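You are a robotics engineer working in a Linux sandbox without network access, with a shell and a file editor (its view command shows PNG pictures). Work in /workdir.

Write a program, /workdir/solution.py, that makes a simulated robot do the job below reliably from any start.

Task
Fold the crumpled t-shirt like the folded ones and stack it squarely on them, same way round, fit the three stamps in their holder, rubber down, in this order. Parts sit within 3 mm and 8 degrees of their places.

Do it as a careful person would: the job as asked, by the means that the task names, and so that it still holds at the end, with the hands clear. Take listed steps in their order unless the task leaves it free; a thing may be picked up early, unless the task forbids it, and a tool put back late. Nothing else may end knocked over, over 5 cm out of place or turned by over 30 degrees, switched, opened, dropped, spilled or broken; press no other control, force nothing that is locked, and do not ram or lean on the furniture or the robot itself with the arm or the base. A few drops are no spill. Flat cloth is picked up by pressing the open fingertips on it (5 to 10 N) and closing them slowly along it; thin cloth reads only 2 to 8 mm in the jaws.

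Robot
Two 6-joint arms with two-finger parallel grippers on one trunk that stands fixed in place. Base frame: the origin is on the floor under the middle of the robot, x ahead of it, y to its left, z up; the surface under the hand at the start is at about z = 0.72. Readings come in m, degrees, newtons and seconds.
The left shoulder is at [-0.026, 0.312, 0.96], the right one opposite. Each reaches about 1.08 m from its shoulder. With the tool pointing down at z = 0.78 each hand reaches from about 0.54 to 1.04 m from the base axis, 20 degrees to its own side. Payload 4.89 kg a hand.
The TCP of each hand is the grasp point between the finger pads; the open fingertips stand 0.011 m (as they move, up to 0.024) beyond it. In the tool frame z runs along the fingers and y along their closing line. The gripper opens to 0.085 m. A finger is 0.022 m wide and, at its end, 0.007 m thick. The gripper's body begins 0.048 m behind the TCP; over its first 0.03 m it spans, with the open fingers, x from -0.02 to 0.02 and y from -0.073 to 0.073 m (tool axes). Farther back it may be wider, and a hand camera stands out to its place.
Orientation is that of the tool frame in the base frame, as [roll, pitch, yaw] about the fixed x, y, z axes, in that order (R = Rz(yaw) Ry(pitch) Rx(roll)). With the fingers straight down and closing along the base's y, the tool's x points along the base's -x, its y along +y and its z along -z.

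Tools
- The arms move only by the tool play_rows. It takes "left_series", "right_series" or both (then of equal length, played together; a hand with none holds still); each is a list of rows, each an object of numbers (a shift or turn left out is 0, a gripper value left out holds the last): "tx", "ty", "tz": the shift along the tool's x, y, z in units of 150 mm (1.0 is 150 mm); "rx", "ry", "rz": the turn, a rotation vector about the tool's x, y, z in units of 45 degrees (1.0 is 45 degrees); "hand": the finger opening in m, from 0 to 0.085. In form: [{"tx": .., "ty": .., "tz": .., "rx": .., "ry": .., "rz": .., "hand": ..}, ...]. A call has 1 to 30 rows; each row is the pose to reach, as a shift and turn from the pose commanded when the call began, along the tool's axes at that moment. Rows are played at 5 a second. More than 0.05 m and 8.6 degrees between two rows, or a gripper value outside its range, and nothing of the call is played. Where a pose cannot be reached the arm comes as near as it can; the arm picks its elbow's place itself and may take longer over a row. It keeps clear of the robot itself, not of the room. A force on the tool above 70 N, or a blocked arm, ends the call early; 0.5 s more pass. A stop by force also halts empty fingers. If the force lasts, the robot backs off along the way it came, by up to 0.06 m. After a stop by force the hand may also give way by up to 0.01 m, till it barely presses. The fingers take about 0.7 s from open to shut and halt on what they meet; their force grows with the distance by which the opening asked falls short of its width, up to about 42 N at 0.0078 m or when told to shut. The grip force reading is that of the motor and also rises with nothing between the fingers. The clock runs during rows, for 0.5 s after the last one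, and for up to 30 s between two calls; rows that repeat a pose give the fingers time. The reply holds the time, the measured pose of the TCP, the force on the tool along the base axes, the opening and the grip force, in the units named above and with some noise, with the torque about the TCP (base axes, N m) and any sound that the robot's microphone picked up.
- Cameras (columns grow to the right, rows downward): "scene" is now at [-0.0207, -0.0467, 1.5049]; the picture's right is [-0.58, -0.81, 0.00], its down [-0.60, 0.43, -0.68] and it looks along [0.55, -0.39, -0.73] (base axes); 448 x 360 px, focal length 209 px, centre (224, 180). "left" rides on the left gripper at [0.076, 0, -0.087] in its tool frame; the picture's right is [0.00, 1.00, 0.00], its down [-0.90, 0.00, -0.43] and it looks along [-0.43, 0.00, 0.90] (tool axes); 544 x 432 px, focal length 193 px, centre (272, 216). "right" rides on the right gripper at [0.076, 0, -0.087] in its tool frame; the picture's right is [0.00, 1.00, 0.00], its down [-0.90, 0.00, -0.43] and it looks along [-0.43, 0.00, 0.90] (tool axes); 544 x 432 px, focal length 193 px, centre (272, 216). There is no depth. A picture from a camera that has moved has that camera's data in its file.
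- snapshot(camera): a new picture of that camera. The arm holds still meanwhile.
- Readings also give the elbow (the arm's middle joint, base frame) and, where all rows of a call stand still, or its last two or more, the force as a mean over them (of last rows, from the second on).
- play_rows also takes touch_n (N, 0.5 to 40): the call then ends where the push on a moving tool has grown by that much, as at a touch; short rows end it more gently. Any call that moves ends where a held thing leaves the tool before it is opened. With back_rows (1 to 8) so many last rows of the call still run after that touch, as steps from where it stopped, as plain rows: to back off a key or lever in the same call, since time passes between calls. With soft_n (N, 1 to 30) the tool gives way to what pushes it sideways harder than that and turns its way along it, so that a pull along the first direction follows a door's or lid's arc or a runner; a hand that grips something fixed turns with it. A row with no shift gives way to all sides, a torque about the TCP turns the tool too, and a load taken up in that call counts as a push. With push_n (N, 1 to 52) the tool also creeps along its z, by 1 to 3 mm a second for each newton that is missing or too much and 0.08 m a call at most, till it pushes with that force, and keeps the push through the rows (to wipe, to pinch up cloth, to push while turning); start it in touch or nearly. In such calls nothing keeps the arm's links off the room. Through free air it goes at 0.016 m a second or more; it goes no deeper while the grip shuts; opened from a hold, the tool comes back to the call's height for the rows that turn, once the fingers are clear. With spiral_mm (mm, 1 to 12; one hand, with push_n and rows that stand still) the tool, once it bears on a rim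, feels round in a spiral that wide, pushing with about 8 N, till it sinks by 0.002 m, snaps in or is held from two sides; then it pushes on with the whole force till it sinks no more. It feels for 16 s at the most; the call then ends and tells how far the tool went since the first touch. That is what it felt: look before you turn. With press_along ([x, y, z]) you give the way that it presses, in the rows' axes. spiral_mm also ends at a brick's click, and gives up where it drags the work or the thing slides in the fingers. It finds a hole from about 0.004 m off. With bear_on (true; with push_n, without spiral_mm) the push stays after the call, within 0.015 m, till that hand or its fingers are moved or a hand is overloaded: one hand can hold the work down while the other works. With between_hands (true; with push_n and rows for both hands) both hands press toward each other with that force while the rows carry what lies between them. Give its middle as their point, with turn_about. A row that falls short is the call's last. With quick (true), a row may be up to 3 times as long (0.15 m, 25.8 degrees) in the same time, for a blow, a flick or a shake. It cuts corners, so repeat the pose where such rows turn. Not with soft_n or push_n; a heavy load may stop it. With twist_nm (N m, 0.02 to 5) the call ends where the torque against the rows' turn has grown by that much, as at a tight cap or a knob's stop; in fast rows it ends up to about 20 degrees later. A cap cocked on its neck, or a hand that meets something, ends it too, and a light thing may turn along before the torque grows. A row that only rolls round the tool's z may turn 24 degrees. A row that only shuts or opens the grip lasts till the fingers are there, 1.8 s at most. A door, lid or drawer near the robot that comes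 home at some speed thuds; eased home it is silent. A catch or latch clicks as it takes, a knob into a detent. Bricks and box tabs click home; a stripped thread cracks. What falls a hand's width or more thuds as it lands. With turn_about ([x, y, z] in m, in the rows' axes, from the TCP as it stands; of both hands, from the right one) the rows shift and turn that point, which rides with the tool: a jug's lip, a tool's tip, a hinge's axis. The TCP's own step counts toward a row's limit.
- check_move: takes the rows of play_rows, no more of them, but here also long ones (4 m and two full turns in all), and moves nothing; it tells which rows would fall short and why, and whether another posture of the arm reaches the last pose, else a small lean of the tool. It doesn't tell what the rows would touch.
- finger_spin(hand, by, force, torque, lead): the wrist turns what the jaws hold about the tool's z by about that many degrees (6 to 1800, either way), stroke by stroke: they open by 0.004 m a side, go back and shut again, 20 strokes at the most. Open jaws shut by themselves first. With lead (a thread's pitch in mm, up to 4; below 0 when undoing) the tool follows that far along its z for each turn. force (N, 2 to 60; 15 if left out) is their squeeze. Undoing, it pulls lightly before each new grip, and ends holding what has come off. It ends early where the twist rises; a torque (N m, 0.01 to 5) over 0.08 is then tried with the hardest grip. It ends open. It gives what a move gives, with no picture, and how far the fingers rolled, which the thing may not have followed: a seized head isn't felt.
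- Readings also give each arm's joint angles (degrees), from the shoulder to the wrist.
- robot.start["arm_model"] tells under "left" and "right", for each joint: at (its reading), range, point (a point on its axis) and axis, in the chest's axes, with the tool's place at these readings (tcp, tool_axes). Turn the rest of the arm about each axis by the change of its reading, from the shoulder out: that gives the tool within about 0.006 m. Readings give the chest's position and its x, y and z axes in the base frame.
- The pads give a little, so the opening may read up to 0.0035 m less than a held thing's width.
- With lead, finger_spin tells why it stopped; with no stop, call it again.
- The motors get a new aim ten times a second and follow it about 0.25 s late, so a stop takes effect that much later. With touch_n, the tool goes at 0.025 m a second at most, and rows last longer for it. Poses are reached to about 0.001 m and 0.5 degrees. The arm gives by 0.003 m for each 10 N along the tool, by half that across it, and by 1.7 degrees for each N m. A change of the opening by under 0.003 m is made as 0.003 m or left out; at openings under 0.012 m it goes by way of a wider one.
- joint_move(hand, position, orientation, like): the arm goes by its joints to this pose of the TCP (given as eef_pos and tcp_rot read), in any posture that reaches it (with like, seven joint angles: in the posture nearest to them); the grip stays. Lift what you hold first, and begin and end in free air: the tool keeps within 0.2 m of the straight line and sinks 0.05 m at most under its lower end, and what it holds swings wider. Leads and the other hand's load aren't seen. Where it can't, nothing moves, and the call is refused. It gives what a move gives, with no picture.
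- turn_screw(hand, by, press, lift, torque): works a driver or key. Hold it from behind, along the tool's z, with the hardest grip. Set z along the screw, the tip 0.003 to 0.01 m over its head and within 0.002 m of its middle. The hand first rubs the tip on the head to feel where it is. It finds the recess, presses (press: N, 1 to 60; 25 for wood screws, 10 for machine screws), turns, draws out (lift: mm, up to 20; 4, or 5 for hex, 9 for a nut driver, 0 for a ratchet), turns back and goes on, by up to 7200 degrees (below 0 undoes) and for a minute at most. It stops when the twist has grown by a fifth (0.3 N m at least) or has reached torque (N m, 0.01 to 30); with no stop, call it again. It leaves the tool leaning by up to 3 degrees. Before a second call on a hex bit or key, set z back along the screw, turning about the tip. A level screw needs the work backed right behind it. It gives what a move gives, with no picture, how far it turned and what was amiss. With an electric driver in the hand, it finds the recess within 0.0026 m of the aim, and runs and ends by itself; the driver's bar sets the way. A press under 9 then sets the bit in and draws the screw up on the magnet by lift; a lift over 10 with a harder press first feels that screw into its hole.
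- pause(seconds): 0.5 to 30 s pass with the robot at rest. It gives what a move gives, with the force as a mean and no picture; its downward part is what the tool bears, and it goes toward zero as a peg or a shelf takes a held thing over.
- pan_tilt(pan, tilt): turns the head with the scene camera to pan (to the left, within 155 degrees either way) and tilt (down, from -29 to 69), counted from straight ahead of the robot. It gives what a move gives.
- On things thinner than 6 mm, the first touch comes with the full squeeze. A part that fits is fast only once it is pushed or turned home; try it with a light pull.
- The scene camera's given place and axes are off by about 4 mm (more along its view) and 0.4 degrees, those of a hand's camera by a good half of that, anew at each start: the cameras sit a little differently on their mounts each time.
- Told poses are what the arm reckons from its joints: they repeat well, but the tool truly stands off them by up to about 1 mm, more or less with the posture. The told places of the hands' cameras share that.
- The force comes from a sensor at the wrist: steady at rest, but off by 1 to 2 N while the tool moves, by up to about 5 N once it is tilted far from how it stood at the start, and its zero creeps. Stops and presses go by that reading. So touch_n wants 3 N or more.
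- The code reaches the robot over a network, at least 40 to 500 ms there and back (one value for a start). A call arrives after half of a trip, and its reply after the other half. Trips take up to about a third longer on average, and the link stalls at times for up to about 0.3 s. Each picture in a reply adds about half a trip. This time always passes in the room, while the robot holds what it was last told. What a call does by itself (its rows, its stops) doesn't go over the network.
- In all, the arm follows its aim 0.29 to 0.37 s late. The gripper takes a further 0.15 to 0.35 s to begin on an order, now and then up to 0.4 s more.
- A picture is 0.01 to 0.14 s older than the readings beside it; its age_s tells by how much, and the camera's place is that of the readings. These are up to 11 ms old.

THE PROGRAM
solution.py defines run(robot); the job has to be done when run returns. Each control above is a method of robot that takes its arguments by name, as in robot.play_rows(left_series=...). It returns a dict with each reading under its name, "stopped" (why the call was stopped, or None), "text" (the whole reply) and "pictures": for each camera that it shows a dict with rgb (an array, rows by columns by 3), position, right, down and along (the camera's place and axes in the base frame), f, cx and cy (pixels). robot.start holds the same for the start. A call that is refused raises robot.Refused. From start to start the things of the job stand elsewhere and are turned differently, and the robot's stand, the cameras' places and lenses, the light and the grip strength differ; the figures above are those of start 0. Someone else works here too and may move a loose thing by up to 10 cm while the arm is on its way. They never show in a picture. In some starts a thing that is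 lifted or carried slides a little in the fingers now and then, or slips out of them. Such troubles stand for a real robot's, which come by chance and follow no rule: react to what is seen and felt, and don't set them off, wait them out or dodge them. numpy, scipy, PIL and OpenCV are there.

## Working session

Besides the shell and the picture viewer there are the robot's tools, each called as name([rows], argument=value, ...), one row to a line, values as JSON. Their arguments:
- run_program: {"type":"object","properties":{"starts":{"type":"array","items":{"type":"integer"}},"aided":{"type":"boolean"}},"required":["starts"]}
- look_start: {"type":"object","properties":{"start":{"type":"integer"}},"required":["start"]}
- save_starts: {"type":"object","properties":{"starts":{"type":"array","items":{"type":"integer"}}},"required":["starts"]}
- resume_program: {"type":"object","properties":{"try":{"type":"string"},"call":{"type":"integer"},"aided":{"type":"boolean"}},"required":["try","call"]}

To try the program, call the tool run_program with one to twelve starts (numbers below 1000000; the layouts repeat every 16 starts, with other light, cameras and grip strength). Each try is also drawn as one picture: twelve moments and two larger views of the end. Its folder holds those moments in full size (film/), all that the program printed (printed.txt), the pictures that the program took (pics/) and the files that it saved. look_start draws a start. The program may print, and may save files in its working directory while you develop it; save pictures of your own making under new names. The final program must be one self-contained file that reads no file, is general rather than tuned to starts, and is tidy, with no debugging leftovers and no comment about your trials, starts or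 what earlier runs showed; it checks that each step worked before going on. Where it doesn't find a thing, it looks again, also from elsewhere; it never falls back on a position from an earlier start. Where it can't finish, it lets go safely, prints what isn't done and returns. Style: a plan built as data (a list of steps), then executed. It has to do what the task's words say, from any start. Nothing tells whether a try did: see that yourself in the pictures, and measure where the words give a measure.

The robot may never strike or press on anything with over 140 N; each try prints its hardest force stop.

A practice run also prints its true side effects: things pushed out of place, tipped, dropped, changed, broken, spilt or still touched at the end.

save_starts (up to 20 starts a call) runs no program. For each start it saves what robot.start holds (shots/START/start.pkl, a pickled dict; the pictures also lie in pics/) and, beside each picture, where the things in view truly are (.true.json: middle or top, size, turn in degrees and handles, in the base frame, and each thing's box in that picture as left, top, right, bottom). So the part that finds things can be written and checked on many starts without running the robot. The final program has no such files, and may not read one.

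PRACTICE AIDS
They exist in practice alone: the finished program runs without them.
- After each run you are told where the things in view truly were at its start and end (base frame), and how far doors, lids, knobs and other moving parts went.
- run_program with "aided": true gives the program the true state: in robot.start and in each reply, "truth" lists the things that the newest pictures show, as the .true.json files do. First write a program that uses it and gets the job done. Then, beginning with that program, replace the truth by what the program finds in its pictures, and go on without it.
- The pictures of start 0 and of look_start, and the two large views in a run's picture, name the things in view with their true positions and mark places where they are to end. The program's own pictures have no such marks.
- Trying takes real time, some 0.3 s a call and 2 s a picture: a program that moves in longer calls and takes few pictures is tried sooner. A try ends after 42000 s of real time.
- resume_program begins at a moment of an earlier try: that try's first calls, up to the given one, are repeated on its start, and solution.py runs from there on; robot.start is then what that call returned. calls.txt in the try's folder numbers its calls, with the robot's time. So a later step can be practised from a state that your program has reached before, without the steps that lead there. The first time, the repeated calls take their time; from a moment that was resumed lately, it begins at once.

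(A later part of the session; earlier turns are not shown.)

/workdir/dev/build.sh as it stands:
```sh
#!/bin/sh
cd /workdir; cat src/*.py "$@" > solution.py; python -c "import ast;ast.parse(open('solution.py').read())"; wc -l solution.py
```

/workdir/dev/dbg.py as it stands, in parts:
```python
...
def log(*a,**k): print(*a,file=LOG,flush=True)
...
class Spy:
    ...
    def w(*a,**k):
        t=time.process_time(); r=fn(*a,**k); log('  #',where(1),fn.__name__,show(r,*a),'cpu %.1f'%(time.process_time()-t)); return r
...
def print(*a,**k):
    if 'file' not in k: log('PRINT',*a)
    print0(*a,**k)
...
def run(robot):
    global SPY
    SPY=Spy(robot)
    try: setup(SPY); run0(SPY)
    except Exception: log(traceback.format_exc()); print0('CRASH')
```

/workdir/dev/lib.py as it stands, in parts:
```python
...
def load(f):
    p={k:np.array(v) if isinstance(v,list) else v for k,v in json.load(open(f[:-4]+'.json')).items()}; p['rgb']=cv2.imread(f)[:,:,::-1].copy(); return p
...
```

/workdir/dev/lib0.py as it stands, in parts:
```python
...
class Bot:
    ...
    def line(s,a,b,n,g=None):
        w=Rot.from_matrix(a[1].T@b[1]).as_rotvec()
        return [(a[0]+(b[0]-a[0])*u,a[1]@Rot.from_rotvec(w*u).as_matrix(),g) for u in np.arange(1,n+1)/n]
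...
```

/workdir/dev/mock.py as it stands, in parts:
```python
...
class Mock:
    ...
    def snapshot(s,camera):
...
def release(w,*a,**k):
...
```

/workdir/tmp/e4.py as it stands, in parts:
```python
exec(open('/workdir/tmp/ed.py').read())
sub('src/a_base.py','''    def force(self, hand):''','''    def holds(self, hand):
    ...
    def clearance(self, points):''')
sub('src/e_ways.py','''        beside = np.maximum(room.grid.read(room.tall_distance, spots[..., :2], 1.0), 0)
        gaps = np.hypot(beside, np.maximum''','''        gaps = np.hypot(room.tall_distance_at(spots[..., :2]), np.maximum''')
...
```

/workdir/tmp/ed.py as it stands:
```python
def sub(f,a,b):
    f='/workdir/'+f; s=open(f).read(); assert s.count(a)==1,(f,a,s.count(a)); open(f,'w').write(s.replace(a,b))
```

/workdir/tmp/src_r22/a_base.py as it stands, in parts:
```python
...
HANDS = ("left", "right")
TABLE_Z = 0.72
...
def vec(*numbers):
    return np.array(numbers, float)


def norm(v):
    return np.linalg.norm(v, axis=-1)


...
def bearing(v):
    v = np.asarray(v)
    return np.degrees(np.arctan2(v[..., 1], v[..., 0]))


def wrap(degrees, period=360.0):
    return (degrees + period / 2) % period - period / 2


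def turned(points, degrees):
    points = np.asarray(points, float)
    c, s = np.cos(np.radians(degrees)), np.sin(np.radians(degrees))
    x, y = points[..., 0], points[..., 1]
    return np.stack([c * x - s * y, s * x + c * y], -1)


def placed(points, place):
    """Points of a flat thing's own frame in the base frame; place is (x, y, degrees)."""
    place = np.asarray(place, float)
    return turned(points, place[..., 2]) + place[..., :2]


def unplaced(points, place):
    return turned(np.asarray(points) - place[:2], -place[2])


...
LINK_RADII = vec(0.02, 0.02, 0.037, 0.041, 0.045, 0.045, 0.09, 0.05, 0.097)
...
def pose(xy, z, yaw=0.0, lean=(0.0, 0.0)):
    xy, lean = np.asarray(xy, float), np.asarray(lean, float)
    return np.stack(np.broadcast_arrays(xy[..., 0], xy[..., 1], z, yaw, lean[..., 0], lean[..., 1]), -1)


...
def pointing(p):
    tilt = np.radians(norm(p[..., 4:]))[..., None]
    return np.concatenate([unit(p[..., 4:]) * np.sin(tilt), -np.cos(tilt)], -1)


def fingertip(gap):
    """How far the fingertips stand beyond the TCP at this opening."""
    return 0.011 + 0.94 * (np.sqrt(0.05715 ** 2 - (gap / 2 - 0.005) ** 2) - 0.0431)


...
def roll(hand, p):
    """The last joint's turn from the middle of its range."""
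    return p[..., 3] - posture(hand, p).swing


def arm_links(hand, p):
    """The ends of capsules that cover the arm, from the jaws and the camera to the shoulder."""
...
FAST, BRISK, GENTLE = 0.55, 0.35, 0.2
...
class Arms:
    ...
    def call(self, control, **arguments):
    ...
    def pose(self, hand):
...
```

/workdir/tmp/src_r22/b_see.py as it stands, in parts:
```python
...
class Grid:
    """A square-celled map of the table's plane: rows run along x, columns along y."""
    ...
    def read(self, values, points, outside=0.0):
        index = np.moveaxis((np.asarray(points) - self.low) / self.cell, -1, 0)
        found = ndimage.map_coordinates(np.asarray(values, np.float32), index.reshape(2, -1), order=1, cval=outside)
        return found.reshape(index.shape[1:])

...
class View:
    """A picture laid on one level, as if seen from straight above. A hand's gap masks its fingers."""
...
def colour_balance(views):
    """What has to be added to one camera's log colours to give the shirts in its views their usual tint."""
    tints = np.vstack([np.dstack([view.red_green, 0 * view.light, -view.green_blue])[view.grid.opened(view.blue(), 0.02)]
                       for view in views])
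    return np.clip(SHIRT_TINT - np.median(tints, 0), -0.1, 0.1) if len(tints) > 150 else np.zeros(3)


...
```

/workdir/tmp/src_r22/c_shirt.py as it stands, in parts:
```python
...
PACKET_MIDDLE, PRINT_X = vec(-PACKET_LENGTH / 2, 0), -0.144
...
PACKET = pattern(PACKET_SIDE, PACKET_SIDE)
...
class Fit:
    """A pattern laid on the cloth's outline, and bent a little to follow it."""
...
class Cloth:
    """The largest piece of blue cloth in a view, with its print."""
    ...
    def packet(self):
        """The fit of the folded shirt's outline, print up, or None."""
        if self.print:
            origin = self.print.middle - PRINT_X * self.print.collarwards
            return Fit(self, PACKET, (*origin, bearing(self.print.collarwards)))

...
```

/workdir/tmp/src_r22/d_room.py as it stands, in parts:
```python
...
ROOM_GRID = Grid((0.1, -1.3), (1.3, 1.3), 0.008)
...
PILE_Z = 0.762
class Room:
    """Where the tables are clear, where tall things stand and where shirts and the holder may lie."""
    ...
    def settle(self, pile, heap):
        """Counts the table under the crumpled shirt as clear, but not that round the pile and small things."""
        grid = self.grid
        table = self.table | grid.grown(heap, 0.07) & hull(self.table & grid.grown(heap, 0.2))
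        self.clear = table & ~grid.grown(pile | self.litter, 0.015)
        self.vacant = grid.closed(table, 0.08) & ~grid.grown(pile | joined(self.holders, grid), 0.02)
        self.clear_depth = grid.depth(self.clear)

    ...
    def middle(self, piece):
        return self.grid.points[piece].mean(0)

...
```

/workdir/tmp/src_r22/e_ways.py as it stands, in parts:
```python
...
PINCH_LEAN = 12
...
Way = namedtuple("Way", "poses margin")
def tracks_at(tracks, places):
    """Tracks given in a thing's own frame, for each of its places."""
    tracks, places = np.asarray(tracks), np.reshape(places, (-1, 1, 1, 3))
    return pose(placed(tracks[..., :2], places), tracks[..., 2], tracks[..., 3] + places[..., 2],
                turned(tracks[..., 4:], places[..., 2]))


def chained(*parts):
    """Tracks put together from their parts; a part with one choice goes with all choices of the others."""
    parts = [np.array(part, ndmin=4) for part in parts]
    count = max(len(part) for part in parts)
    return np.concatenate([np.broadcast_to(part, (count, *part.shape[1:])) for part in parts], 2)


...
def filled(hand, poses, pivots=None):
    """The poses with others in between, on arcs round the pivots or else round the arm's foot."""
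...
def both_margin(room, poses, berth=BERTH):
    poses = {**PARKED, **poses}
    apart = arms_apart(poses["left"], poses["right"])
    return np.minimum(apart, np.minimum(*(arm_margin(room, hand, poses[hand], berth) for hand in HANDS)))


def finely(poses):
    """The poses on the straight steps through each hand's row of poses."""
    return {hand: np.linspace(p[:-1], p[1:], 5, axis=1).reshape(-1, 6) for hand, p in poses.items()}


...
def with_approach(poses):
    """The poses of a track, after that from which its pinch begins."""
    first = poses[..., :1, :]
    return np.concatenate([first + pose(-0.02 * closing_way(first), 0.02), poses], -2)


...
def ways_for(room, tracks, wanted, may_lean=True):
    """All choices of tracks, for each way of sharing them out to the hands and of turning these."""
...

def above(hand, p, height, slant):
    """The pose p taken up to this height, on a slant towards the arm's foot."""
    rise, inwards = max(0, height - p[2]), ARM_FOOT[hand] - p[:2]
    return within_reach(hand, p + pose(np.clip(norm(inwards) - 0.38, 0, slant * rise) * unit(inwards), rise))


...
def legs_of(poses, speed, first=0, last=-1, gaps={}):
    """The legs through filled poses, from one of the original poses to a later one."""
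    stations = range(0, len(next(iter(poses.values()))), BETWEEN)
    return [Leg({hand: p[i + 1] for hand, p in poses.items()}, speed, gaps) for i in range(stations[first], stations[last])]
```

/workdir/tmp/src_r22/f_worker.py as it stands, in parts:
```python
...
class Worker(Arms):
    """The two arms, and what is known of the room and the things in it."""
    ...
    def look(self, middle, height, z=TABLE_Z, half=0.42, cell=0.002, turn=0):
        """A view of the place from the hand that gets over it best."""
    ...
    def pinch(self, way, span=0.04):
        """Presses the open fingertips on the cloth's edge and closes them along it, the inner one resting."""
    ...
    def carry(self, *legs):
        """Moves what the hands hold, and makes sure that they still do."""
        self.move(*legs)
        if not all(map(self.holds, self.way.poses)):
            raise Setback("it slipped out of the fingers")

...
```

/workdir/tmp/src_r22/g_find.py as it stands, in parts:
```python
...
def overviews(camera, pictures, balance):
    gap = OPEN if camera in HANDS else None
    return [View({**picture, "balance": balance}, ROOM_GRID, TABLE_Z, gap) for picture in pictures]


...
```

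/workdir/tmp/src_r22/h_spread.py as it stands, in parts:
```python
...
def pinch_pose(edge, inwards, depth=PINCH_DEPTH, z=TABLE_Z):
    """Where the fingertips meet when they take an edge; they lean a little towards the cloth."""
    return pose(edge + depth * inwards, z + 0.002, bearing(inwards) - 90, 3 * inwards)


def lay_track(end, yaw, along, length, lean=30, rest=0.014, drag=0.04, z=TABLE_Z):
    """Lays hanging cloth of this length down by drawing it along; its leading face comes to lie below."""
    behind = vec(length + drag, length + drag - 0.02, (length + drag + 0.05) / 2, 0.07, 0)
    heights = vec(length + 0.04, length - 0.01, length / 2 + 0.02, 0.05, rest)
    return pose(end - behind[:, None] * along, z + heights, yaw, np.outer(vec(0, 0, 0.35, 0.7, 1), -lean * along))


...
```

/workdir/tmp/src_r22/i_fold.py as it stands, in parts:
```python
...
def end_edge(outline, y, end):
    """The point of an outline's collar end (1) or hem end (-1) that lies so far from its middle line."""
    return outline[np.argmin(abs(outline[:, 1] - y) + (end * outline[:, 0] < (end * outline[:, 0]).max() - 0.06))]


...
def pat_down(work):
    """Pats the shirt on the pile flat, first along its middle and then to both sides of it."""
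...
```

View /workdir/tmp/a.png

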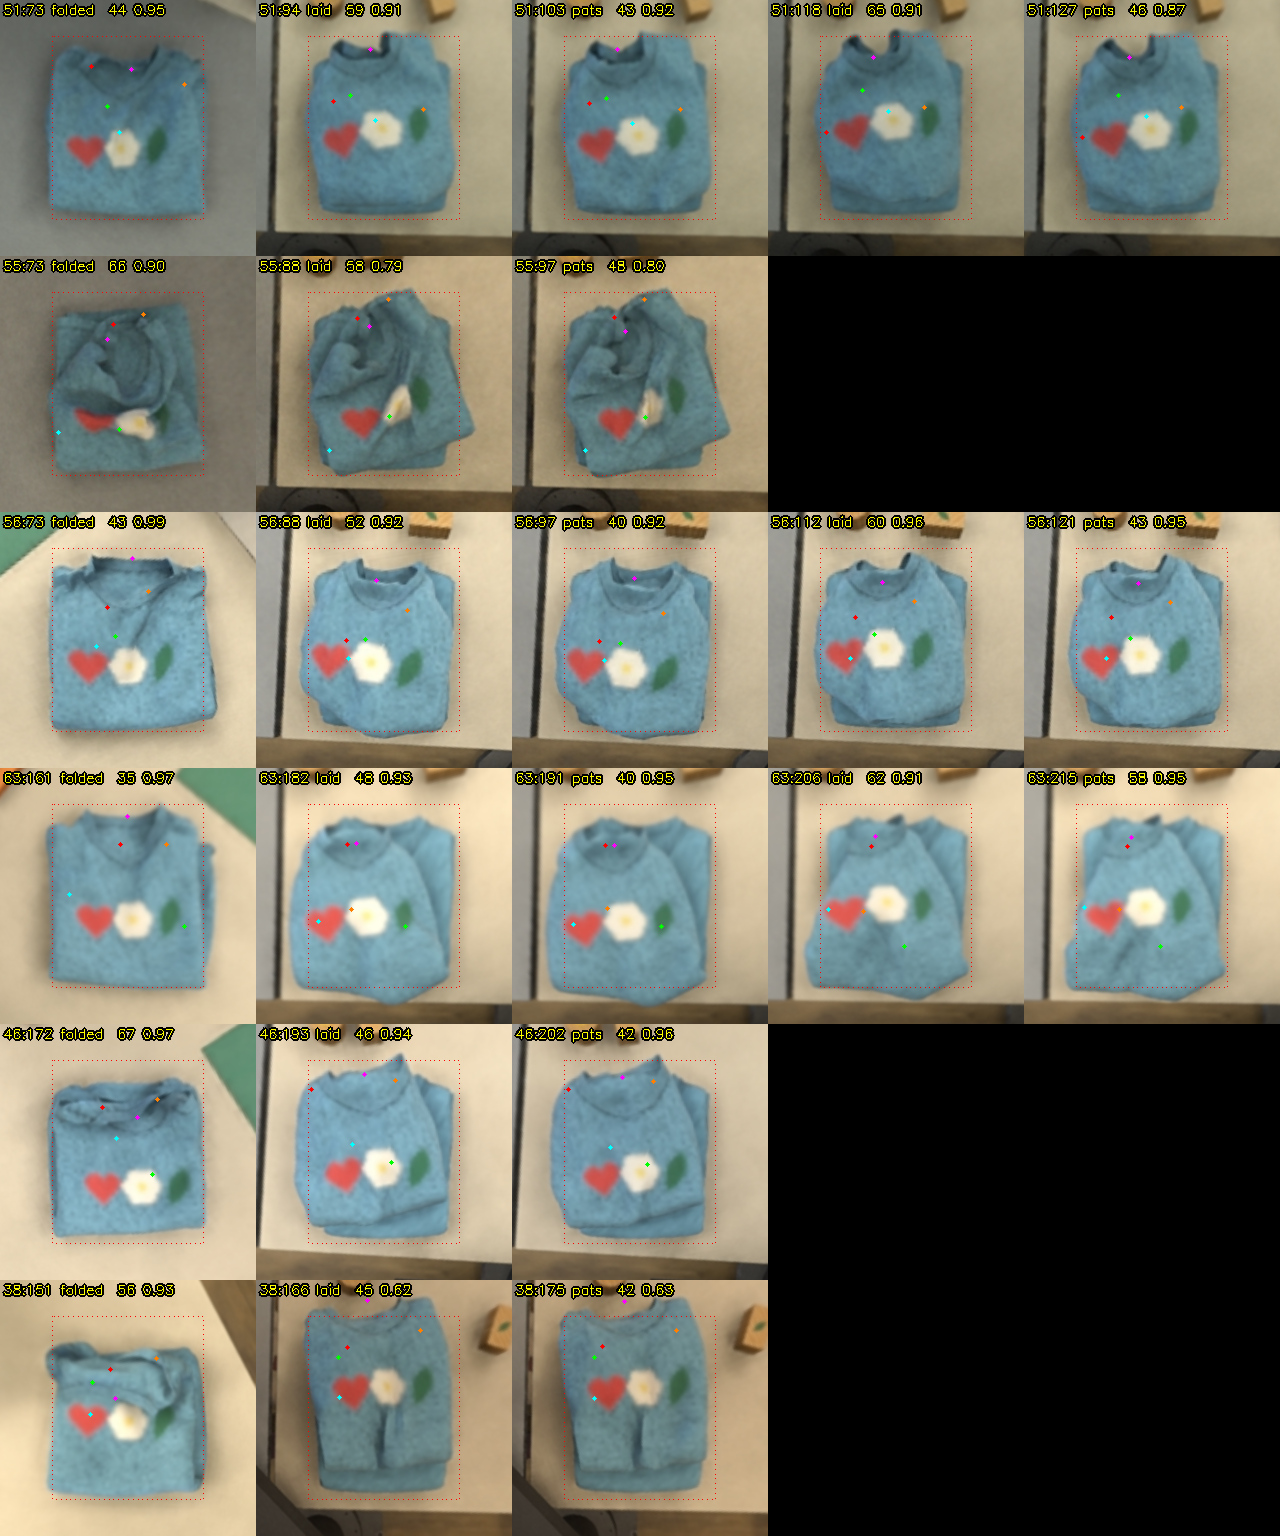

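```bash
cd /workdir && cat > tmp/t20.py <<'E'
exec(open('/workdir/dev/lib.py').read())
rng=np.random.default_rng(0)
def best(tl,tr,maxl=(45,80),yaws=(90,90),n=4000,yawr=25):
    # tips -> best margin over leans
    bm=(-9,None); mu=np.array([0,0,0,0,15,45.]); 
    for fl in itertools.product((0,180),repeat=2):
      mu=np.array([0,0,0,0,15,45.]); sg=np.array([yawr,25,25,yawr,15,25.])
      for it in range(5):
        x=mu+sg*rng.standard_normal((300,6)); x[:,[0,3]]=np.clip(x[:,[0,3]],-yawr,yawr)
        P={}
        for k,(h,t) in enumerate(zip(HANDS,(tl,tr))):
            l=x[:,3*k+1:3*k+3]; l*=np.minimum(1,maxl[k]/norm(l))[:,None]
            p=pose(np.tile(t[:2],(len(x),1)),t[2],yaws[k]+fl[k]+x[:,3*k],l); p[:,:3]-=fingertip(0)*pointing(p); p[:,3]-=360*np.round(roll(h,p)/360); P[h]=p
        m=both_margin(None,P); sc=np.minimum(m,.02)-.00005*(norm(x[:,1:3])+norm(x[:,4:6])); o=np.argsort(-sc)[:25]
        if sc[o[0]]>bm[0]: bm=(sc[o[0]],m[o[0]],x[o[0]].round(),fl)
        mu=x[o].mean(0); sg=x[o].std(0)*1.2+1
    return bm
if __name__=='__main__':
  for c in [(.38,.56),(.33,.58),(.33,.6),(.38,.65),(.38,.67),(.28,.65),(.33,.7)]:
    print(c)
    for name,x,z in [('start',-.09,.19),('mid',-.02,.11),('end',.08,.02),('Uend',-.085,.02)]:
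        out=[]
        for dx in (0,.04,.08):
            b=best(vec(c[0]+x+dx,c[1]+.075,.762+z),vec(c[0]+x+dx,c[1]-.075,.762+z)); out.append('%4.0f L%s R%s'%(b[1]*1000,b[2][1:3],b[2][4:]))
        print('   ',name,' | '.join(out))
E
time python tmp/t20.py
```

```text
(0.38, 0.56)
    start   21 L[-16.  15.] R[-18.  24.] |   22 L[ 1. -1.] R[-9. 23.] |   21 L[ 1. -1.] R[ 0. 21.]
    mid   22 L[-0.  0.] R[-0. 18.] |   22 L[-0. -1.] R[ 9. 17.] |   21 L[-0. -1.] R[ 2. 23.]
    end   25 L[ 1. -0.] R[ 8. 21.] |   23 L[0. 0.] R[11. 24.] |   21 L[-0.  1.] R[16. 28.]
    Uend   22 L[-3. -2.] R[-24.  24.] |   22 L[-1.  2.] R[-14.  20.] |   26 L[-0. -2.] R[-6. 18.]
(0.33, 0.58)
    start   22 L[-32.   9.] R[-32.  25.] |   22 L[-17.   2.] R[-21.  28.] |   20 L[-1.  0.] R[-13.  26.]
    mid   20 L[-4. -0.] R[-19.  26.] |   22 L[2. 1.] R[-2. 21.] |   21 L[ 1. -1.] R[ 8. 21.]
    end   20 L[1. 0.] R[ 4. 21.] |   22 L[-0. -0.] R[ 7. 25.] |   20 L[1. 0.] R[12. 28.]
    Uend   20 L[-5. -1.] R[-41.  49.] |   27 L[ 2. -2.] R[-27.  38.] |   23 L[-1. -2.] R[-19.  25.]
(0.33, 0.6)
    start   21 L[-27.  10.] R[-29.  33.] |   20 L[-12.   6.] R[-18.  29.] |   20 L[-2. -3.] R[-11.  29.]
    mid   23 L[-7.  1.] R[-13.  26.] |   21 L[2. 0.] R[-5. 26.] |   22 L[1. 1.] R[ 6. 27.]
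    end   21 L[0. 1.] R[ 3. 27.] |   22 L[-1. -1.] R[12. 29.] |   22 L[0. 0.] R[14. 34.]
    Uend   24 L[-4. -8.] R[-42.  33.] |   20 L[2. 4.] R[-34.  32.] |   22 L[ 0. -2.] R[-18.  32.]
(0.38, 0.65)
    start   23 L[ 3. -1.] R[-18.  47.] |   21 L[-0. -0.] R[-8. 43.] |   21 L[-0. -2.] R[ 3. 43.]
    mid   21 L[-1.  0.] R[-11.  45.] |   20 L[ 1. -0.] R[-0. 45.] |   20 L[0. 0.] R[ 9. 48.]
    end   18 L[-0.  0.] R[20. 56.] |    3 L[-0.  0.] R[22. 56.] |  -15 L[1. 2.] R[22. 53.]
    Uend   21 L[0. 0.] R[-19.  51.] |   20 L[-0.  2.] R[-15.  43.] |   21 L[1. 1.] R[-5. 44.]
(0.38, 0.67)
    start   21 L[-1.  0.] R[-27.  58.] |   20 L[ 3. -3.] R[-13.  54.] |   22 L[-1. -0.] R[-3. 54.]
    mid   21 L[-2. -0.] R[-9. 55.] |   21 L[-1.  1.] R[ 3. 55.] |   18 L[1. 0.] R[20. 61.]
    end   -0 L[-0.  0.] R[19. 57.] |  -16 L[-2. -1.] R[20. 53.] |  -32 L[2. 0.] R[23. 55.]
    Uend   20 L[ 1. -0.] R[-20.  54.] |   21 L[2. 1.] R[-9. 53.] |   20 L[ 1. -0.] R[ 2. 53.]
(0.28, 0.65)
    start    9 L[-31.  19.] R[-36.  36.] |   20 L[-33.   2.] R[-39.  45.] |   21 L[-10.   1.] R[-27.  44.]
    mid   20 L[-6.  4.] R[-37.  50.] |   21 L[ 2. -2.] R[-25.  47.] |   22 L[-1.  1.] R[-14.  44.]
    end   23 L[ 1. -2.] R[-9. 44.] |   22 L[0. 0.] R[ 2. 45.] |   21 L[-1. -1.] R[15. 49.]
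    Uend   14 L[-42. -17.] R[-40.  56.] |   21 L[-1.  0.] R[-31.  70.] |   26 L[-1.  4.] R[-27.  48.]
(0.33, 0.7)
    start   -1 L[-39.  23.] R[-32.  59.] |    8 L[-36.  27.] R[-21.  66.] |   13 L[-31.  33.] R[-9. 67.]
    mid   14 L[-38.  21.] R[-7. 69.] |   14 L[-36.  27.] R[ 6. 67.] |    6 L[-23.  11.] R[15. 63.]
    end  -13 L[-0.  0.] R[16. 52.] |  -25 L[-0.  0.] R[19. 56.] |  -39 L[-1.  0.] R[21. 56.]
    Uend    6 L[-39.  13.] R[-20.  59.] |   11 L[-35.  28.] R[-9. 61.] |   10 L[-31.  33.] R[ 3. 60.]
real	0m23.956s
user	0m21.513s
sys	0m2.462s
```

```bash
cd /workdir && cat > tmp/t21.py <<'E'
__name__='x'; exec(open('/workdir/tmp/t20.py').read())
for c in [(.38,.56),(.33,.58),(.33,.6),(.38,.65),(.38,.67),(.28,.65),(.33,.7)]:
    print(c)
    for name,x,z in [('start',.11,.20),('q',.06,.15),('mid',0,.09),('Uend',-.085,.02)]:
        out=[]
        for dy in (.065,.08):
            b=best(vec(c[0]+x,c[1]+dy,.762+z),vec(c[0]+x,c[1]-dy,.762+z),yawr=10); out.append('%4.0f L%s R%s %s'%(b[1]*1000,b[2][1:3],b[2][4:],b[3]))
        print('   ',name,' | '.join(out))
E
time python tmp/t21.py; sed -n 50,85p runs/022_start65/log.txt | cut -c1-220 | head -5; grep -n "^6[0-9] \|^7[0-9] \|^8[0-5] " runs/022_start65/log.txt | cut -c1-200; sed -n 55,80p runs/022_start65/calls.txt
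```

```text
(0.38, 0.56)
    start   22 L[-0. -0.] R[15. 30.] (0, 0) |   21 L[-0.  0.] R[ 9. 29.] (180, 180)
    q   20 L[-0. -0.] R[ 8. 24.] (180, 0) |   21 L[0. 1.] R[10. 20.] (180, 0)
    mid   24 L[-1.  0.] R[ 4. 20.] (180, 180) |   25 L[ 1. -0.] R[ 1. 17.] (0, 0)
    Uend   20 L[-4.  3.] R[-25.  24.] (0, 0) |   25 L[ 1. -3.] R[-24.  26.] (0, 180)
(0.33, 0.58)
    start   23 L[-0. -1.] R[ 9. 32.] (180, 180) |   24 L[-1.  0.] R[ 9. 29.] (0, 0)
    q   23 L[-0.  0.] R[ 5. 26.] (180, 0) |   22 L[ 0. -0.] R[ 0. 24.] (0, 0)
    mid   21 L[2. 3.] R[-9. 23.] (0, 0) |   20 L[-1.  1.] R[-10.  20.] (0, 0)
    Uend   20 L[-3. -1.] R[-40.  52.] (0, 0) |   26 L[-10.   6.] R[-45.  30.] (180, 180)
(0.33, 0.6)
    start   22 L[0. 1.] R[15. 35.] (180, 180) |   21 L[1. 0.] R[13. 32.] (0, 0)
    q   21 L[ 0. -0.] R[ 6. 30.] (180, 0) |   23 L[-1. -0.] R[ 3. 28.] (180, 0)
    mid   26 L[-1.  1.] R[-15.  33.] (180, 0) |   23 L[-1. -0.] R[-11.  26.] (0, 0)
    Uend   33 L[-2.  0.] R[-45.  41.] (0, 180) |   20 L[1. 1.] R[-40.  40.] (0, 0)
(0.38, 0.65)
    start   12 L[0. 1.] R[25. 65.] (180, 180) |   20 L[-1. -0.] R[21. 56.] (0, 0)
    q   20 L[-0. -1.] R[14. 52.] (180, 180) |   20 L[-0. -0.] R[12. 45.] (0, 0)
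    mid   21 L[1. 0.] R[-3. 49.] (0, 180) |   20 L[0. 3.] R[-4. 41.] (180, 180)
    Uend   24 L[-3. -2.] R[-22.  49.] (0, 180) |   21 L[ 0. -3.] R[-23.  44.] (0, 0)
(0.38, 0.67)
    start   -6 L[-1. -0.] R[25. 64.] (180, 0) |    8 L[-1.  0.] R[25. 64.] (180, 0)
    q   11 L[-0.  0.] R[22. 63.] (180, 0) |   20 L[-0. -1.] R[15. 56.] (0, 0)
    mid   21 L[-1. -1.] R[ 3. 62.] (180, 180) |   22 L[-0.  1.] R[-4. 52.] (0, 0)
    Uend   21 L[-13.  10.] R[-14.  60.] (0, 180) |   21 L[-0.  2.] R[-20.  51.] (0, 180)
(0.28, 0.65)
    start   20 L[ 0. -1.] R[ 5. 49.] (180, 0) |   23 L[-0.  0.] R[ 8. 43.] (0, 0)
    q   20 L[2. 1.] R[-12.  47.] (0, 0) |   21 L[ 1. -0.] R[-12.  42.] (0, 0)
    mid   21 L[2. 2.] R[-31.  55.] (0, 0) |   22 L[-7.  0.] R[-32.  45.] (0, 0)
    Uend   15 L[-26.  -1.] R[-40.  60.] (0, 180) |   18 L[-23.   4.] R[-45.  58.] (0, 0)
(0.33, 0.7)
    start  -16 L[0. 0.] R[22. 66.] (0, 180) |   -2 L[-0. -1.] R[23. 66.] (0, 180)
    q   -2 L[-15.  18.] R[16. 66.] (180, 180) |   13 L[-27.  36.] R[15. 65.] (180, 0)
    mid    7 L[-34.  29.] R[ 3. 65.] (180, 180) |   18 L[-31.  32.] R[-1. 66.] (0, 0)
    Uend    1 L[-41.  18.] R[-17.  60.] (0, 0) |   11 L[-43.  15.] R[-20.  62.] (180, 0)
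  # lay_flat best_way 0.024 rtall@0.0:25,rfar@6.0:32 {'right': ([0.57, 0.07, 0.75, 97.35], [0.69, 0.14, 0.75, 110.0, -1.88, -12.83]), 'left': ([0.54, 0.31, 0.75, -82.65], [0.61, 0.37, 0.75, -70.0, -9.4, -3.42])} cpu 1.3
39 pinch left=18 right=18 real 18 t 118.2  l [0.5585, 0.3173, 0.7975] F[0.0, -0.3, 0.7] g0.0401/0.1 r [0.5893, 0.0738, 0.7938] F[-0.8, -1.0, 0.2] g0.0403/0.0
40 pinch left=4 right=4 real 15 t 119.7  l [0.5577, 0.3162, 0.7467] F[-0.2, -0.4, 0.4] g0.0401/0.1 r [0.5903, 0.0744, 0.7461] F[-1.1, -0.7, 0.1] g0.0403/0.0
41 snap right pinch-check_cloth_unmoved 0.69 0.745
42 pinch left=8 right=8 push_=6 real 60 t 122.2  l [0.538, 0.3136, 0.7458] F[1.4, -0.4, 4.7] g0.0029/34.7 r [0.5711, 0.072, 0.7472] F[0.0, -0.8, 7.9] g0.0031/35.0
85:60 fold_over left=5 right=5 real 101 t 174.3  l [0.6432, 0.2803, 0.758] F[-0.5, -0.2, 0.4] g0.0041/9.5 r [0.3916, 0.2009, 0.7574] F[2.1, 2.7, -0.2] g0.0043/34.9
86:61 release left=5 right=5 real 50 t 177.5  l [0.6498, 0.2601, 0.8418] F[-1.0, 0.0, 0.0] g0.03/0.1 r [0.3982, 0.1825, 0.8419] F[1.8, 2.3, -0.6] g0.0305/0.1
87:62 look left=18 right=18 real 15 t 182.8  l [0.4705, 0.2166, 1.2581] F[-0.6, -0.1, 0.4] g0.0852/0.1 r [0.0223, -0.7726, 1.1991] F[0.3, 0.2, -0.4] g0.0305/0.1
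88:63 snap left find_shirt-look 0.53 0.762
95:64 pinch left=20 right=20 real 21 t 190.7  l [0.6424, 0.3085, 0.7958] F[-0.5, -0.2, 0.5] g0.0504/0.1 r [0.694, 0.1814, 0.7974] F[0.0, 0.2, -0.5] g0.0504/0.0
96:65 pinch left=4 right=4 real 16 t 192.2  l [0.6433, 0.3097, 0.746] F[-0.3, -1.2, 0.7] g0.0504/0.4 r [0.6899, 0.1821, 0.746] F[0.0, 0.2, 0.6] g0.0504/0.0
97:66 snap right pinch-check_cloth_unmoved 0.53 0.762
98:67 pinch left=8 right=8 push_=6 real 92 t 195.7  l [0.6198, 0.3022, 0.7474] F[0.8, -1.0, 5.8] g0.0041/34.5 r [0.6672, 0.1748, 0.7474] F[0.3, 1.5, 7.9] g0.0036/34.6
99:68 fold_over left=12 right=12 real 96 t 198.8  l [0.319, 0.2028, 0.7657] F[0.4, -1.2, 1.4] g0.0041/35.1 r [0.3579, 0.0656, 0.7635] F[1.0, 3.2, 0.3] g0.0031/34.3
100:69 release left=8 right=8 real 65 t 201.8  l [0.2665, 0.1806, 0.8547] F[-0.6, -0.1, -0.1] g0.03/0.1 r [0.3021, 0.0421, 0.852] F[1.0, 2.1, -0.1] g0.0293/0.1
101:70 look left=16 right=16 real 11 t 206.1  l [0.3777, 0.1485, 1.2576] F[-1.0, -0.7, 0.0] g0.0847/0.0 r [0.019, -0.7687, 1.2004] F[0.1, 0.5, -0.3] g0.0293/0.0
102:71 snap left find_shirt-look 0.28 0.759
105:72 look left=4 right=4 real 6 t 208.6  l [0.38, 0.1545, 1.0404] F[-0.5, -0.4, 0.7] g0.0847/0.2 r [0.0198, -0.7704, 1.199] F[-0.1, 0.9, -0.3] g0.0293/0.2
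106:73 snap left seen-look 0.28 0.759
110:74 look left=6 right=6 real 6 t 210.9  l [0.3347, 0.6025, 1.0875] F[-0.8, -0.4, 0.4] g0.0847/0.1 r [0.021, -0.7702, 1.2004] F[0.7, 0.2, -0.4] g0.0293/0.1
111:75 snap left find_pile-look 0.28 0.759
114:76 pinch left=9 right=9 real 8 t 214.1  l [0.303, 0.127, 0.7918] F[-0.6, -0.2, 0.8] g0.06/0.1 r [0.0192, -0.7692, 1.2007] F[0.0, 0.1, -0.4] g0.0293/0.1
115:77 pinch left=4 real 27 t 215.7  l [0.303, 0.1271, 0.7442] F[-0.5, 0.6, 2.7] g0.06/0.2
116:78 snap left pinch-check_cloth_unmoved 0.28 0.758
117:79 pinch left=8 push_=6 real 103 t 219.2  l [0.3326, 0.1368, 0.7487] F[0.8, -0.1, 8.8] g0.0072/7.3
118:80 carry left=17 real 116 t 223.3  l [0.2115, 0.6122, 0.9948] F[0.0, -0.6, -0.6] g0.0067/4.9
119:81 carry left=11 real 88 t 226.2  l [0.3883, 0.6157, 0.7965] F[-0.7, -1.8, 0.4] g0.0067/5.6
120:82 snap left stack_shirt-turn_over 0.2 0.838
121:83 release left=9 real 79 t 229.5  l [0.4614, 0.633, 0.8785] F[-0.2, -2.1, -0.3] g0.0329/0.1
122:84 look left=7 right=7 real 6 t 231.8  l [0.3359, 0.6029, 1.0819] F[0.3, -0.7, 0.3] g0.0847/0.1 r [0.0203, -0.7705, 1.1995] F[0.0, 0.2, -0.3] g0.0293/0.1
123:85 snap left seen-look 0.22 0.835
55 158.3 s snapshot
56 166.4 s play_rows
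57 167.9 s play_rows
58 168.1 s snapshot
59 171.7 s play_rows
60 174.3 s play_rows
61 177.5 s play_rows
62 182.8 s play_rows
63 182.9 s snapshot
64 190.7 s play_rows
65 192.2 s play_rows
66 192.3 s snapshot
67 195.7 s play_rows
68 198.8 s play_rows
69 201.8 s play_rows
70 206.1 s play_rows
71 206.2 s snapshot
72 208.6 s play_rows
73 208.7 s snapshot
74 210.9 s play_rows
75 211.0 s snapshot
76 214.1 s play_rows
77 215.7 s play_rows
78 215.8 s snapshot
79 219.2 s play_rows
80 223.3 s play_rows
real	0m18.314s
user	0m16.625s
sys	0m1.801s
```

```bash
cd /workdir && python - <<'E'
exec(open('/workdir/tmp/ed.py').read())
sub('src/e_ways.py','''def above(hand, p, height, slant):''','''def hand_clearance(hand, p):
    """How far a leaning hand keeps above the pile or, when it is lower than that, above its own fingertips."""
    lowest = (arm_links(hand, p)[..., :5, :, 2].min(-1) - LINK_RADII[:5]).min(-1)
    return lowest - np.minimum(p[..., 2] + fingertip(0) * pointing(p)[..., 2], PILE_Z + 0.02) + 0.01


def pivoted(p, turns):
    """The poses p turned about the fingertips: round the vertical, sideways and along the closing line."""
    change = pose((0, 0), 0, turns[..., 0], turned(turns[..., 1:], p[..., 3]))
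    change[..., :3] = fingertip(0) * (pointing(p) - pointing(p + change))
    return p + change


def eased(room, poses, swing):
    """Both hands' poses, pivoted as far as it takes to have room and no farther, and what these are worth."""
    chance, count = np.random.default_rng(0), len(poses["left"])
    turns, limits = np.zeros((count, 2, 3)), np.array([(10, PINCH_LEAN, 0)] + [(45, 80, 60)] * (count - 1))[:, None]
    for size in np.geomspace(swing, 1, 16):
        steps = size * chance.standard_normal((50, 1, 2, 3)) * (chance.random((50, 1, 2, 3)) < 0.4)
        tried = np.clip(turns + np.vstack([0 * steps[:1], steps]), -limits, limits)
        both = {hand: pivoted(poses[hand], tried[..., k, :]) for k, hand in enumerate(HANDS)}
        margins = np.min([both_margin(room, both), *(hand_clearance(hand, p) for hand, p in both.items())], 0)
        worth = np.minimum(margins, 0.012) - 1e-6 * np.sum(tried ** 2 * (2, 1, 2), (-1, -2))
        turns = tried[worth.argmax(0), np.arange(count)]
    return {hand: pivoted(poses[hand], turns[:, k]) for k, hand in enumerate(HANDS)}, worth.max(0)


def tight_way(room, tracks):
    """The best way along two tracks that the arms can follow only by leaning the hands far over."""
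    ways = [eased(room, way.poses, 30) for way in ways_for(room, tracks, 0, may_lean=False)]
    poses, _ = max(ways, key=lambda way: way[1].min() + way[1][-1])
    pivots = sum(poses.values())[:, :2] / 2
    poses, _ = eased(room, {hand: filled(hand, p, pivots) for hand, p in poses.items()}, 5)
    return Way(poses, both_margin(room, finely({hand: with_approach(p) for hand, p in poses.items()})).min())


def above(hand, p, height, slant):''')
E
cat > dev/prep.py <<'E'
# prep.py run start: pickles the room of an earlier try for resume experiments
exec(open('/workdir/dev/lib.py').read())
import re
def state(run,s):
    d=f'/workdir/runs/{run:03d}_start{s}'; ov={}
    for f in sorted(glob.glob(d+'/s*_survey.png')): ov.setdefault(os.path.basename(f).split('_')[1],[]).append(load(f))
    bal={c:colour_balance(overviews(c,p,0)) for c,p in ov.items()}
    room=Room([v for c,p in ov.items() for v in overviews(c,p,bal[c])])
    S=[l for l in open(d+'/log.txt').read().split('\n') if l.startswith('SEEN')]; home,pile=(vec(*eval(re.search(r'\[.*\]',l)[0])) for l in S[:2])
    sh=sorted(room.shirts[:2],key=lambda m:norm(room.middle(m)-placed(PACKET_MIDDLE,pile))); room.settle(*sh)
    return dict(room=room.__dict__|{'grid':None},balances=bal,pile=pile,home=home)
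if __name__=='__main__':
    for s in sys.argv[2:]:
        st=state(int(sys.argv[1]),s); pickle.dump(st,open(f'/workdir/tmp/state{s}.pkl','wb')); print(s,st['pile'],st['home'],st['balances'])
E
python dev/prep.py 22 65 64 67 70 78
cat > dev/two.py <<'E'

def two_tracks(outline,places,z,goal,goal_z,end=-1,off=.075,depth=.03,length=.19,endx=-.19,lean=20,rest=.022,drag=.02):
    firsts,lays=[],[]
    for y in (off,-off):
        start=pinch_pose(end_edge(outline,y,end),vec(-end,0),depth,z)
        firsts.append([start,pose(start[:2]-(.1*end,0),PILE_Z+length+.04,start[3])])
        lays.append(lay_track(vec(endx,-y),start[3]+180,vec(end,0),length,lean,rest,drag,goal_z))
    return chained(tracks_at(firsts,places),tracks_at(lays,goal))
def restore(s):
    import pickle
    st=pickle.load(open(f'/workdir/tmp/state{s}.pkl','rb')); room=Room.__new__(Room); room.__dict__=st['room']|{'grid':ROOM_GRID}
    return room,st
E
cat > tmp/t22.py <<'E'
exec(open('/workdir/dev/lib.py').read()); exec(open('/workdir/dev/two.py').read())
np.set_printoptions(precision=3)
for s,pile in [(65,None),(64,None),(70,None),(78,None),(65,(.437,.703,1)),(65,(.387,.65,1)),(65,(.487,.677,4))]:
    room,st=restore(s); pile=st['pile'] if pile is None else vec(*pile)
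    for kw in (dict(),dict(end=1,depth=.04,endx=-.055,length=.16)):
        t=time.time(); w=tight_way(room,two_tracks(PACKET[0],st['home'],TABLE_Z,pile,PILE_Z,**kw))
        print(s,pile,kw.get('end',-1),'%.3f'%w.margin,'%.1fs'%(time.time()-t),(both_margin(room,w.poses)[::4]*1000).round())
        for h,p in w.poses.items(): print('    ',h[0],' '.join('%d(%d,%d)'%tuple(q[3:]) for q in p[::4]),'clr %.3f'%hand_clearance(h,p).min())
E
python tmp/t22.py
```

```text
65 [0.4435 0.605  1.0831] [   0.279     0.1176 -160.0341] {'left': array([ 0.0297,  0.    , -0.0122]), 'right': array([0.0209, 0.    , 0.006 ]), 'scene': array([-0.0156,  0.    ,  0.0064])}
64 [ 0.4869 -0.1496  0.8301] [  0.3907   0.317  153.5395] {'left': array([-0.031,  0.   , -0.022]), 'right': array([-0.0331,  0.    , -0.0113]), 'scene': array([-0.0216,  0.    , -0.0637])}
67 [ 0.4905 -0.1427  1.9583] [  0.3883   0.296  159.7834] {'left': array([-0.0043,  0.    ,  0.0055]), 'right': array([-0.066 ,  0.    ,  0.0472]), 'scene': array([-0.0241,  0.    ,  0.0051])}
70 [ 0.4167  0.2807 46.5962] [  0.4767   0.0876 164.9551] {'left': array([0.0126, 0.    , 0.0292]), 'right': array([-0.0104,  0.    ,  0.0362]), 'scene': array([0.0214, 0.    , 0.0163])}
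78 [0.4382 0.5838 3.2942] [   0.26      0.1293 -157.8085] {'left': array([-0.0005,  0.    , -0.0304]), 'right': array([-0.015 ,  0.    , -0.0109]), 'scene': array([-0.0569,  0.    , -0.0012])}Traceback (most recent call last):
  File "/workdir/tmp/t22.py", line 6, in <module>
    t=time.time(); w=tight_way(room,two_tracks(PACKET[0],st['home'],TABLE_Z,pile,PILE_Z,**kw))
                     ~~~~~~~~~^^^^^^^^^^^^^^^^^^^^^^^^^^^^^^^^^^^^^^^^^^^^^^^^^^^^^^^^^^^^^^^^
  File "/workdir/src/e_ways.py", line 191, in tight_way
    poses, _ = eased(room, {hand: filled(hand, p, pivots) for hand, p in poses.items()}, 5)
                                  ~~~~~~^^^^^^^^^^^^^^^^^
  File "/workdir/src/e_ways.py", line 45, in filled
    x, y, radius, angle, *rest = (np.interp(steps, np.arange(len(poses)), column) for column in columns)
    ^^^^^^^^^^^^^^^^^^^^^^^^^^
  File "/workdir/src/e_ways.py", line 45, in <genexpr>
    x, y, radius, angle, *rest = (np.interp(steps, np.arange(len(poses)), column) for column in columns)
                                  ~~~~~~~~~^^^^^^^^^^^^^^^^^^^^^^^^^^^^^^^^^^^^^^
    return interp_func(x, xp, fp, left, right)
ValueError: object too deep for desired array
```

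```bash
cd /workdir && python - <<'E'
exec(open('/workdir/tmp/ed.py').read())
sub('src/e_ways.py','''    ways = [eased(room, way.poses, 30) for way in ways_for(room, tracks, 0, may_lean=False)]
''','''    ways = [eased(room, {hand: p[0] for hand, p in way.poses.items()}, 30) for way in ways_for(room, tracks, 0, False)]
''')
E
python tmp/t22.py
```

```text
65 [0.444 0.605 1.083] -1 0.012 5.9s [12. 12. 12. 12. 12. 12. 12.]
     l 109(-1,-3) 109(1,-5) 90(0,0) 91(0,0) 91(7,0) 90(15,0) 96(6,-19) clr 0.039
     r 109(-4,4) 109(0,1) 91(3,40) 90(0,36) 91(6,24) 91(-14,24) 115(-34,26) clr 0.012
65 [0.444 0.605 1.083] 1 0.003 5.4s [12. 12. 12. 12. 12. 12. 12.]
     l -69(3,0) -69(0,-2) -80(-18,10) -86(-20,10) -88(-8,1) -88(-13,0) -88(-20,0) clr 0.025
     r -70(2,2) -69(0,0) -90(-31,25) -93(-25,23) -89(-18,22) -88(-14,23) -89(-17,32) clr 0.019
64 [ 0.487 -0.15   0.83 ] -1 0.014 5.2s [29. 17. 50. 50. 50. 37. 14.]
     l -116(-2,1) -116(0,0) -89(0,0) -89(0,0) -89(6,0) -89(13,0) -89(20,0) clr 0.025
     r 63(-2,1) 63(0,0) 90(0,0) 90(0,0) 90(6,0) 90(13,0) 90(11,-8) clr 0.034
64 [ 0.487 -0.15   0.83 ] 1 0.016 4.1s [20. 34. 50. 50. 50. 50. 50.]
     l -116(2,-1) -116(0,0) -89(0,0) -89(0,0) -89(-6,0) -89(-13,0) -89(-19,0) clr 0.026
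     r 63(2,-1) 63(0,0) 90(0,0) 90(0,0) 90(-6,0) 90(-13,0) 90(-19,0) clr 0.026
70 [ 0.417  0.281 46.596] -1 0.012 4.2s [45. 45. 50. 50. 50. 16. 12.]
     l -105(-2,0) -105(0,0) -43(0,0) -43(0,0) -43(4,5) -43(9,10) -38(0,11) clr 0.037
     r 74(-2,0) 74(0,0) 136(0,0) 136(0,0) 136(4,5) 136(9,10) 135(13,14) clr 0.026
70 [ 0.417  0.281 46.596] 1 0.040 4.3s [56. 56. 50. 50. 49. 40. 50.]
     l -105(2,0) -105(0,0) -43(0,0) -43(0,0) -43(-4,-5) -43(-9,-10) -43(-13,-14) clr 0.026
     r 74(2,0) 74(0,0) 136(0,0) 136(0,0) 136(-4,-5) 136(-9,-10) 136(-13,-14) clr 0.026
78 [0.438 0.584 3.294] -1 0.012 4.0s [45. 45. 12. 12. 12. 12. 12.]
     l -67(-2,-1) -67(0,0) -86(0,0) -84(0,0) -86(6,0) -84(9,3) -85(-10,4) clr 0.037
     r 112(-2,-1) 112(0,0) 92(2,35) 93(-2,31) 93(5,18) 93(-13,17) 109(-30,33) clr 0.012
78 [0.438 0.584 3.294] 1 0.007 4.0s [12. 12. 12. 12. 12. 12. 12.]
     l -67(1,3) -67(0,-2) -88(-33,12) -94(-38,9) -87(-14,4) -86(-14,0) -86(-19,-1) clr 0.026
     r -68(0,6) -67(0,0) -94(-32,19) -94(-29,18) -89(-16,15) -86(-12,16) -87(-11,23) clr 0.031
65 [0.437 0.703 1.   ] -1 -0.017 3.9s [ 12.  12. -17.  -9.   6.   7.   2.]
     l 120(3,-15) 110(6,-16) 90(0,0) 91(0,0) 90(-11,13) 91(-10,13) 99(36,12) clr 0.003
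     r -59(-7,11) -69(-5,13) -89(23,66) -88(21,65) -91(10,66) -90(-5,63) -76(-22,59) clr 0.002
65 [0.437 0.703 1.   ] 1 -0.015 4.6s [12. 12. -8. -8.  2. 12. -5.]
     l 121(3,-2) 108(4,-11) 90(-42,22) 85(-64,28) 90(3,-13) 87(-32,24) 91(-19,0) clr 0.025
     r -58(-5,19) -70(-5,14) -97(-28,44) -92(-26,43) -86(-25,60) -89(-2,63) -89(15,58) clr -0.003
65 [0.387 0.65  1.   ] -1 -0.005 4.0s [12. 12. 12. 12. 12. 12. -1.]
     l 109(-1,-3) 109(1,-5) 90(0,0) 91(0,0) 90(5,2) 85(-38,21) 91(41,5) clr -0.001
     r 109(-4,4) 109(0,1) 90(12,43) 90(5,40) 90(-12,37) 96(-26,35) 122(-40,41) clr -0.001
65 [0.387 0.65  1.   ] 1 -0.002 5.3s [12. 12.  4. -2. 12. 12. 12.]
     l -69(3,0) -69(0,-2) -91(-36,21) -87(-46,18) -89(-36,22) -89(-15,0) -89(-19,0) clr 0.026
     r -70(2,2) -69(0,0) -85(-45,33) -90(-38,29) -91(-44,39) -88(-33,39) -89(-15,38) clr 0.017
65 [0.487 0.677 4.   ] -1 -0.014 5.1s [ 12.  12. -14.  -5.  12.  12.  12.]
     l 120(3,-15) 110(6,-16) 93(0,0) 93(0,0) 93(7,0) 92(13,-1) 93(24,1) clr 0.020
     r -59(-7,11) -69(-5,13) -85(27,65) -85(25,63) -85(11,54) -85(-3,47) -85(-15,46) clr 0.014
65 [0.487 0.677 4.   ] 1 0.005 5.2s [12. 12. 12. 12. 12. 12.  5.]
     l -69(3,0) -69(0,-2) -83(-8,3) -82(-4,-1) -86(-8,0) -85(-14,0) -85(-19,-3) clr 0.026
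     r -70(2,2) -69(0,0) -85(-23,41) -85(-26,43) -88(-17,45) -86(-5,47) -98(18,57) clr 0.005
```

```bash
cd /workdir && cat > dev/e16.py <<'E'

CAP=60; S=65; KW=dict(); SPAN=.05; SWEEP=.04; PATS=False
def seen(work,tag,target,z1):
    c=Cloth(work.look(placed(PACKET_MIDDLE,target),0.3,z1+.02,0.19,0.0015)); sh=SPY.true['blue t-shirt']; f=c.packet() or Fit(c,PACKET,target)
    o=unplaced(c.outline,target); log('SEEN',SPY.n,tag,target.round(4).tolist(),z1,'x %.3f %.3f y %.3f %.3f'%(o[:,0].min(),o[:,0].max(),o[:,1].min(),o[:,1].max()),'thick %.0f'%((sh['top_z']-z1)*1000),'share %.2f'%(f.share if f else 0))
    log('   corners',unplaced(np.array(sh['corners']+[sh['neck']])[:,:2],target).round(3).tolist(),'print',c.print and (unplaced(c.print.middle,target),wrap(bearing(c.print.collarwards)-target[2])))
    return c,f
def peek(work): work.snapshot('scene')
def run0(robot):
    import glob
    work=Worker(robot); work.room,st=restore(S); work.balances=st['balances']; work.pile=st['pile']; home=st['home']
    f=sorted(glob.glob(f'/workdir/runs/022_start{S}/s*seen*png'))[0]; p={k:np.array(v) if isinstance(v,list) else v for k,v in json.load(open(f[:-4]+'.json')).items()}; p['rgb']=cv2.imread(f)[:,:,::-1].copy()
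    m=placed(PACKET_MIDDLE,home); work.cloth=cloth=Cloth(View(p,Grid(m-.19,m+.19,.0015),TABLE_Z+.015,.085)); work.check_cloth_unmoved=lambda h:None
    work.call('pan_tilt',pan=52,tilt=50)
    way=tight_way(work.room,two_tracks(unplaced(cloth.outline,home),home,TABLE_Z,work.pile,PILE_Z,**KW)); log('WAY',way.margin,KW,{h:p[::4].round(3).tolist() for h,p in way.poses.items()})
    work.pinch(way,SPAN)
    work.carry(*legs_of(way.poses,GENTLE,0,1),*legs_of(way.poses,.3,1,2)); peek(work)
    work.carry(*legs_of(way.poses,.15,2)); peek(work)
    work.release(sweep=SWEEP); seen(work,'laid',work.pile,PILE_Z)
    if PATS: pat_down(work); seen(work,'pats',work.pile,PILE_Z)
E
sh dev/build.sh dev/dbg.py dev/two.py dev/e16.py && cat > dev/mock2.py <<'E'
# kinematic dry run of a resume experiment
import sys; sys.argv=['x','1']
src=open('/workdir/dev/mock.py').read().split('RNG=')[0]; exec(src)
m=Mock(); run(m); print0(open('log.txt').read()[-2500:])
E
python dev/mock2.py | cut -c1-250
```

```text
2061 solution.py
CRASH
Traceback (most recent call last):
  File "/workdir/solution.py", line 2028, in run
    try: setup(SPY); run0(SPY)
                     ~~~~^^^^^
  File "/workdir/solution.py", line 2052, in run0
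    work=Worker(robot); work.room,st=restore(S); work.balances=st['balances']; work.pile=st['pile']; home=st['home']
                                     ~~~~~~~^^^
  File "/workdir/solution.py", line 2040, in restore
    st=pickle.load(open(f'/workdir/tmp/state{s}.pkl','rb')); room=Room.__new__(Room); room.__dict__=st['room']|{'grid':ROOM_GRID}
                                                                  ~~~~~~~~~~~~^^^^^^
TypeError: function.__new__(X): X is not a type object (function)
```

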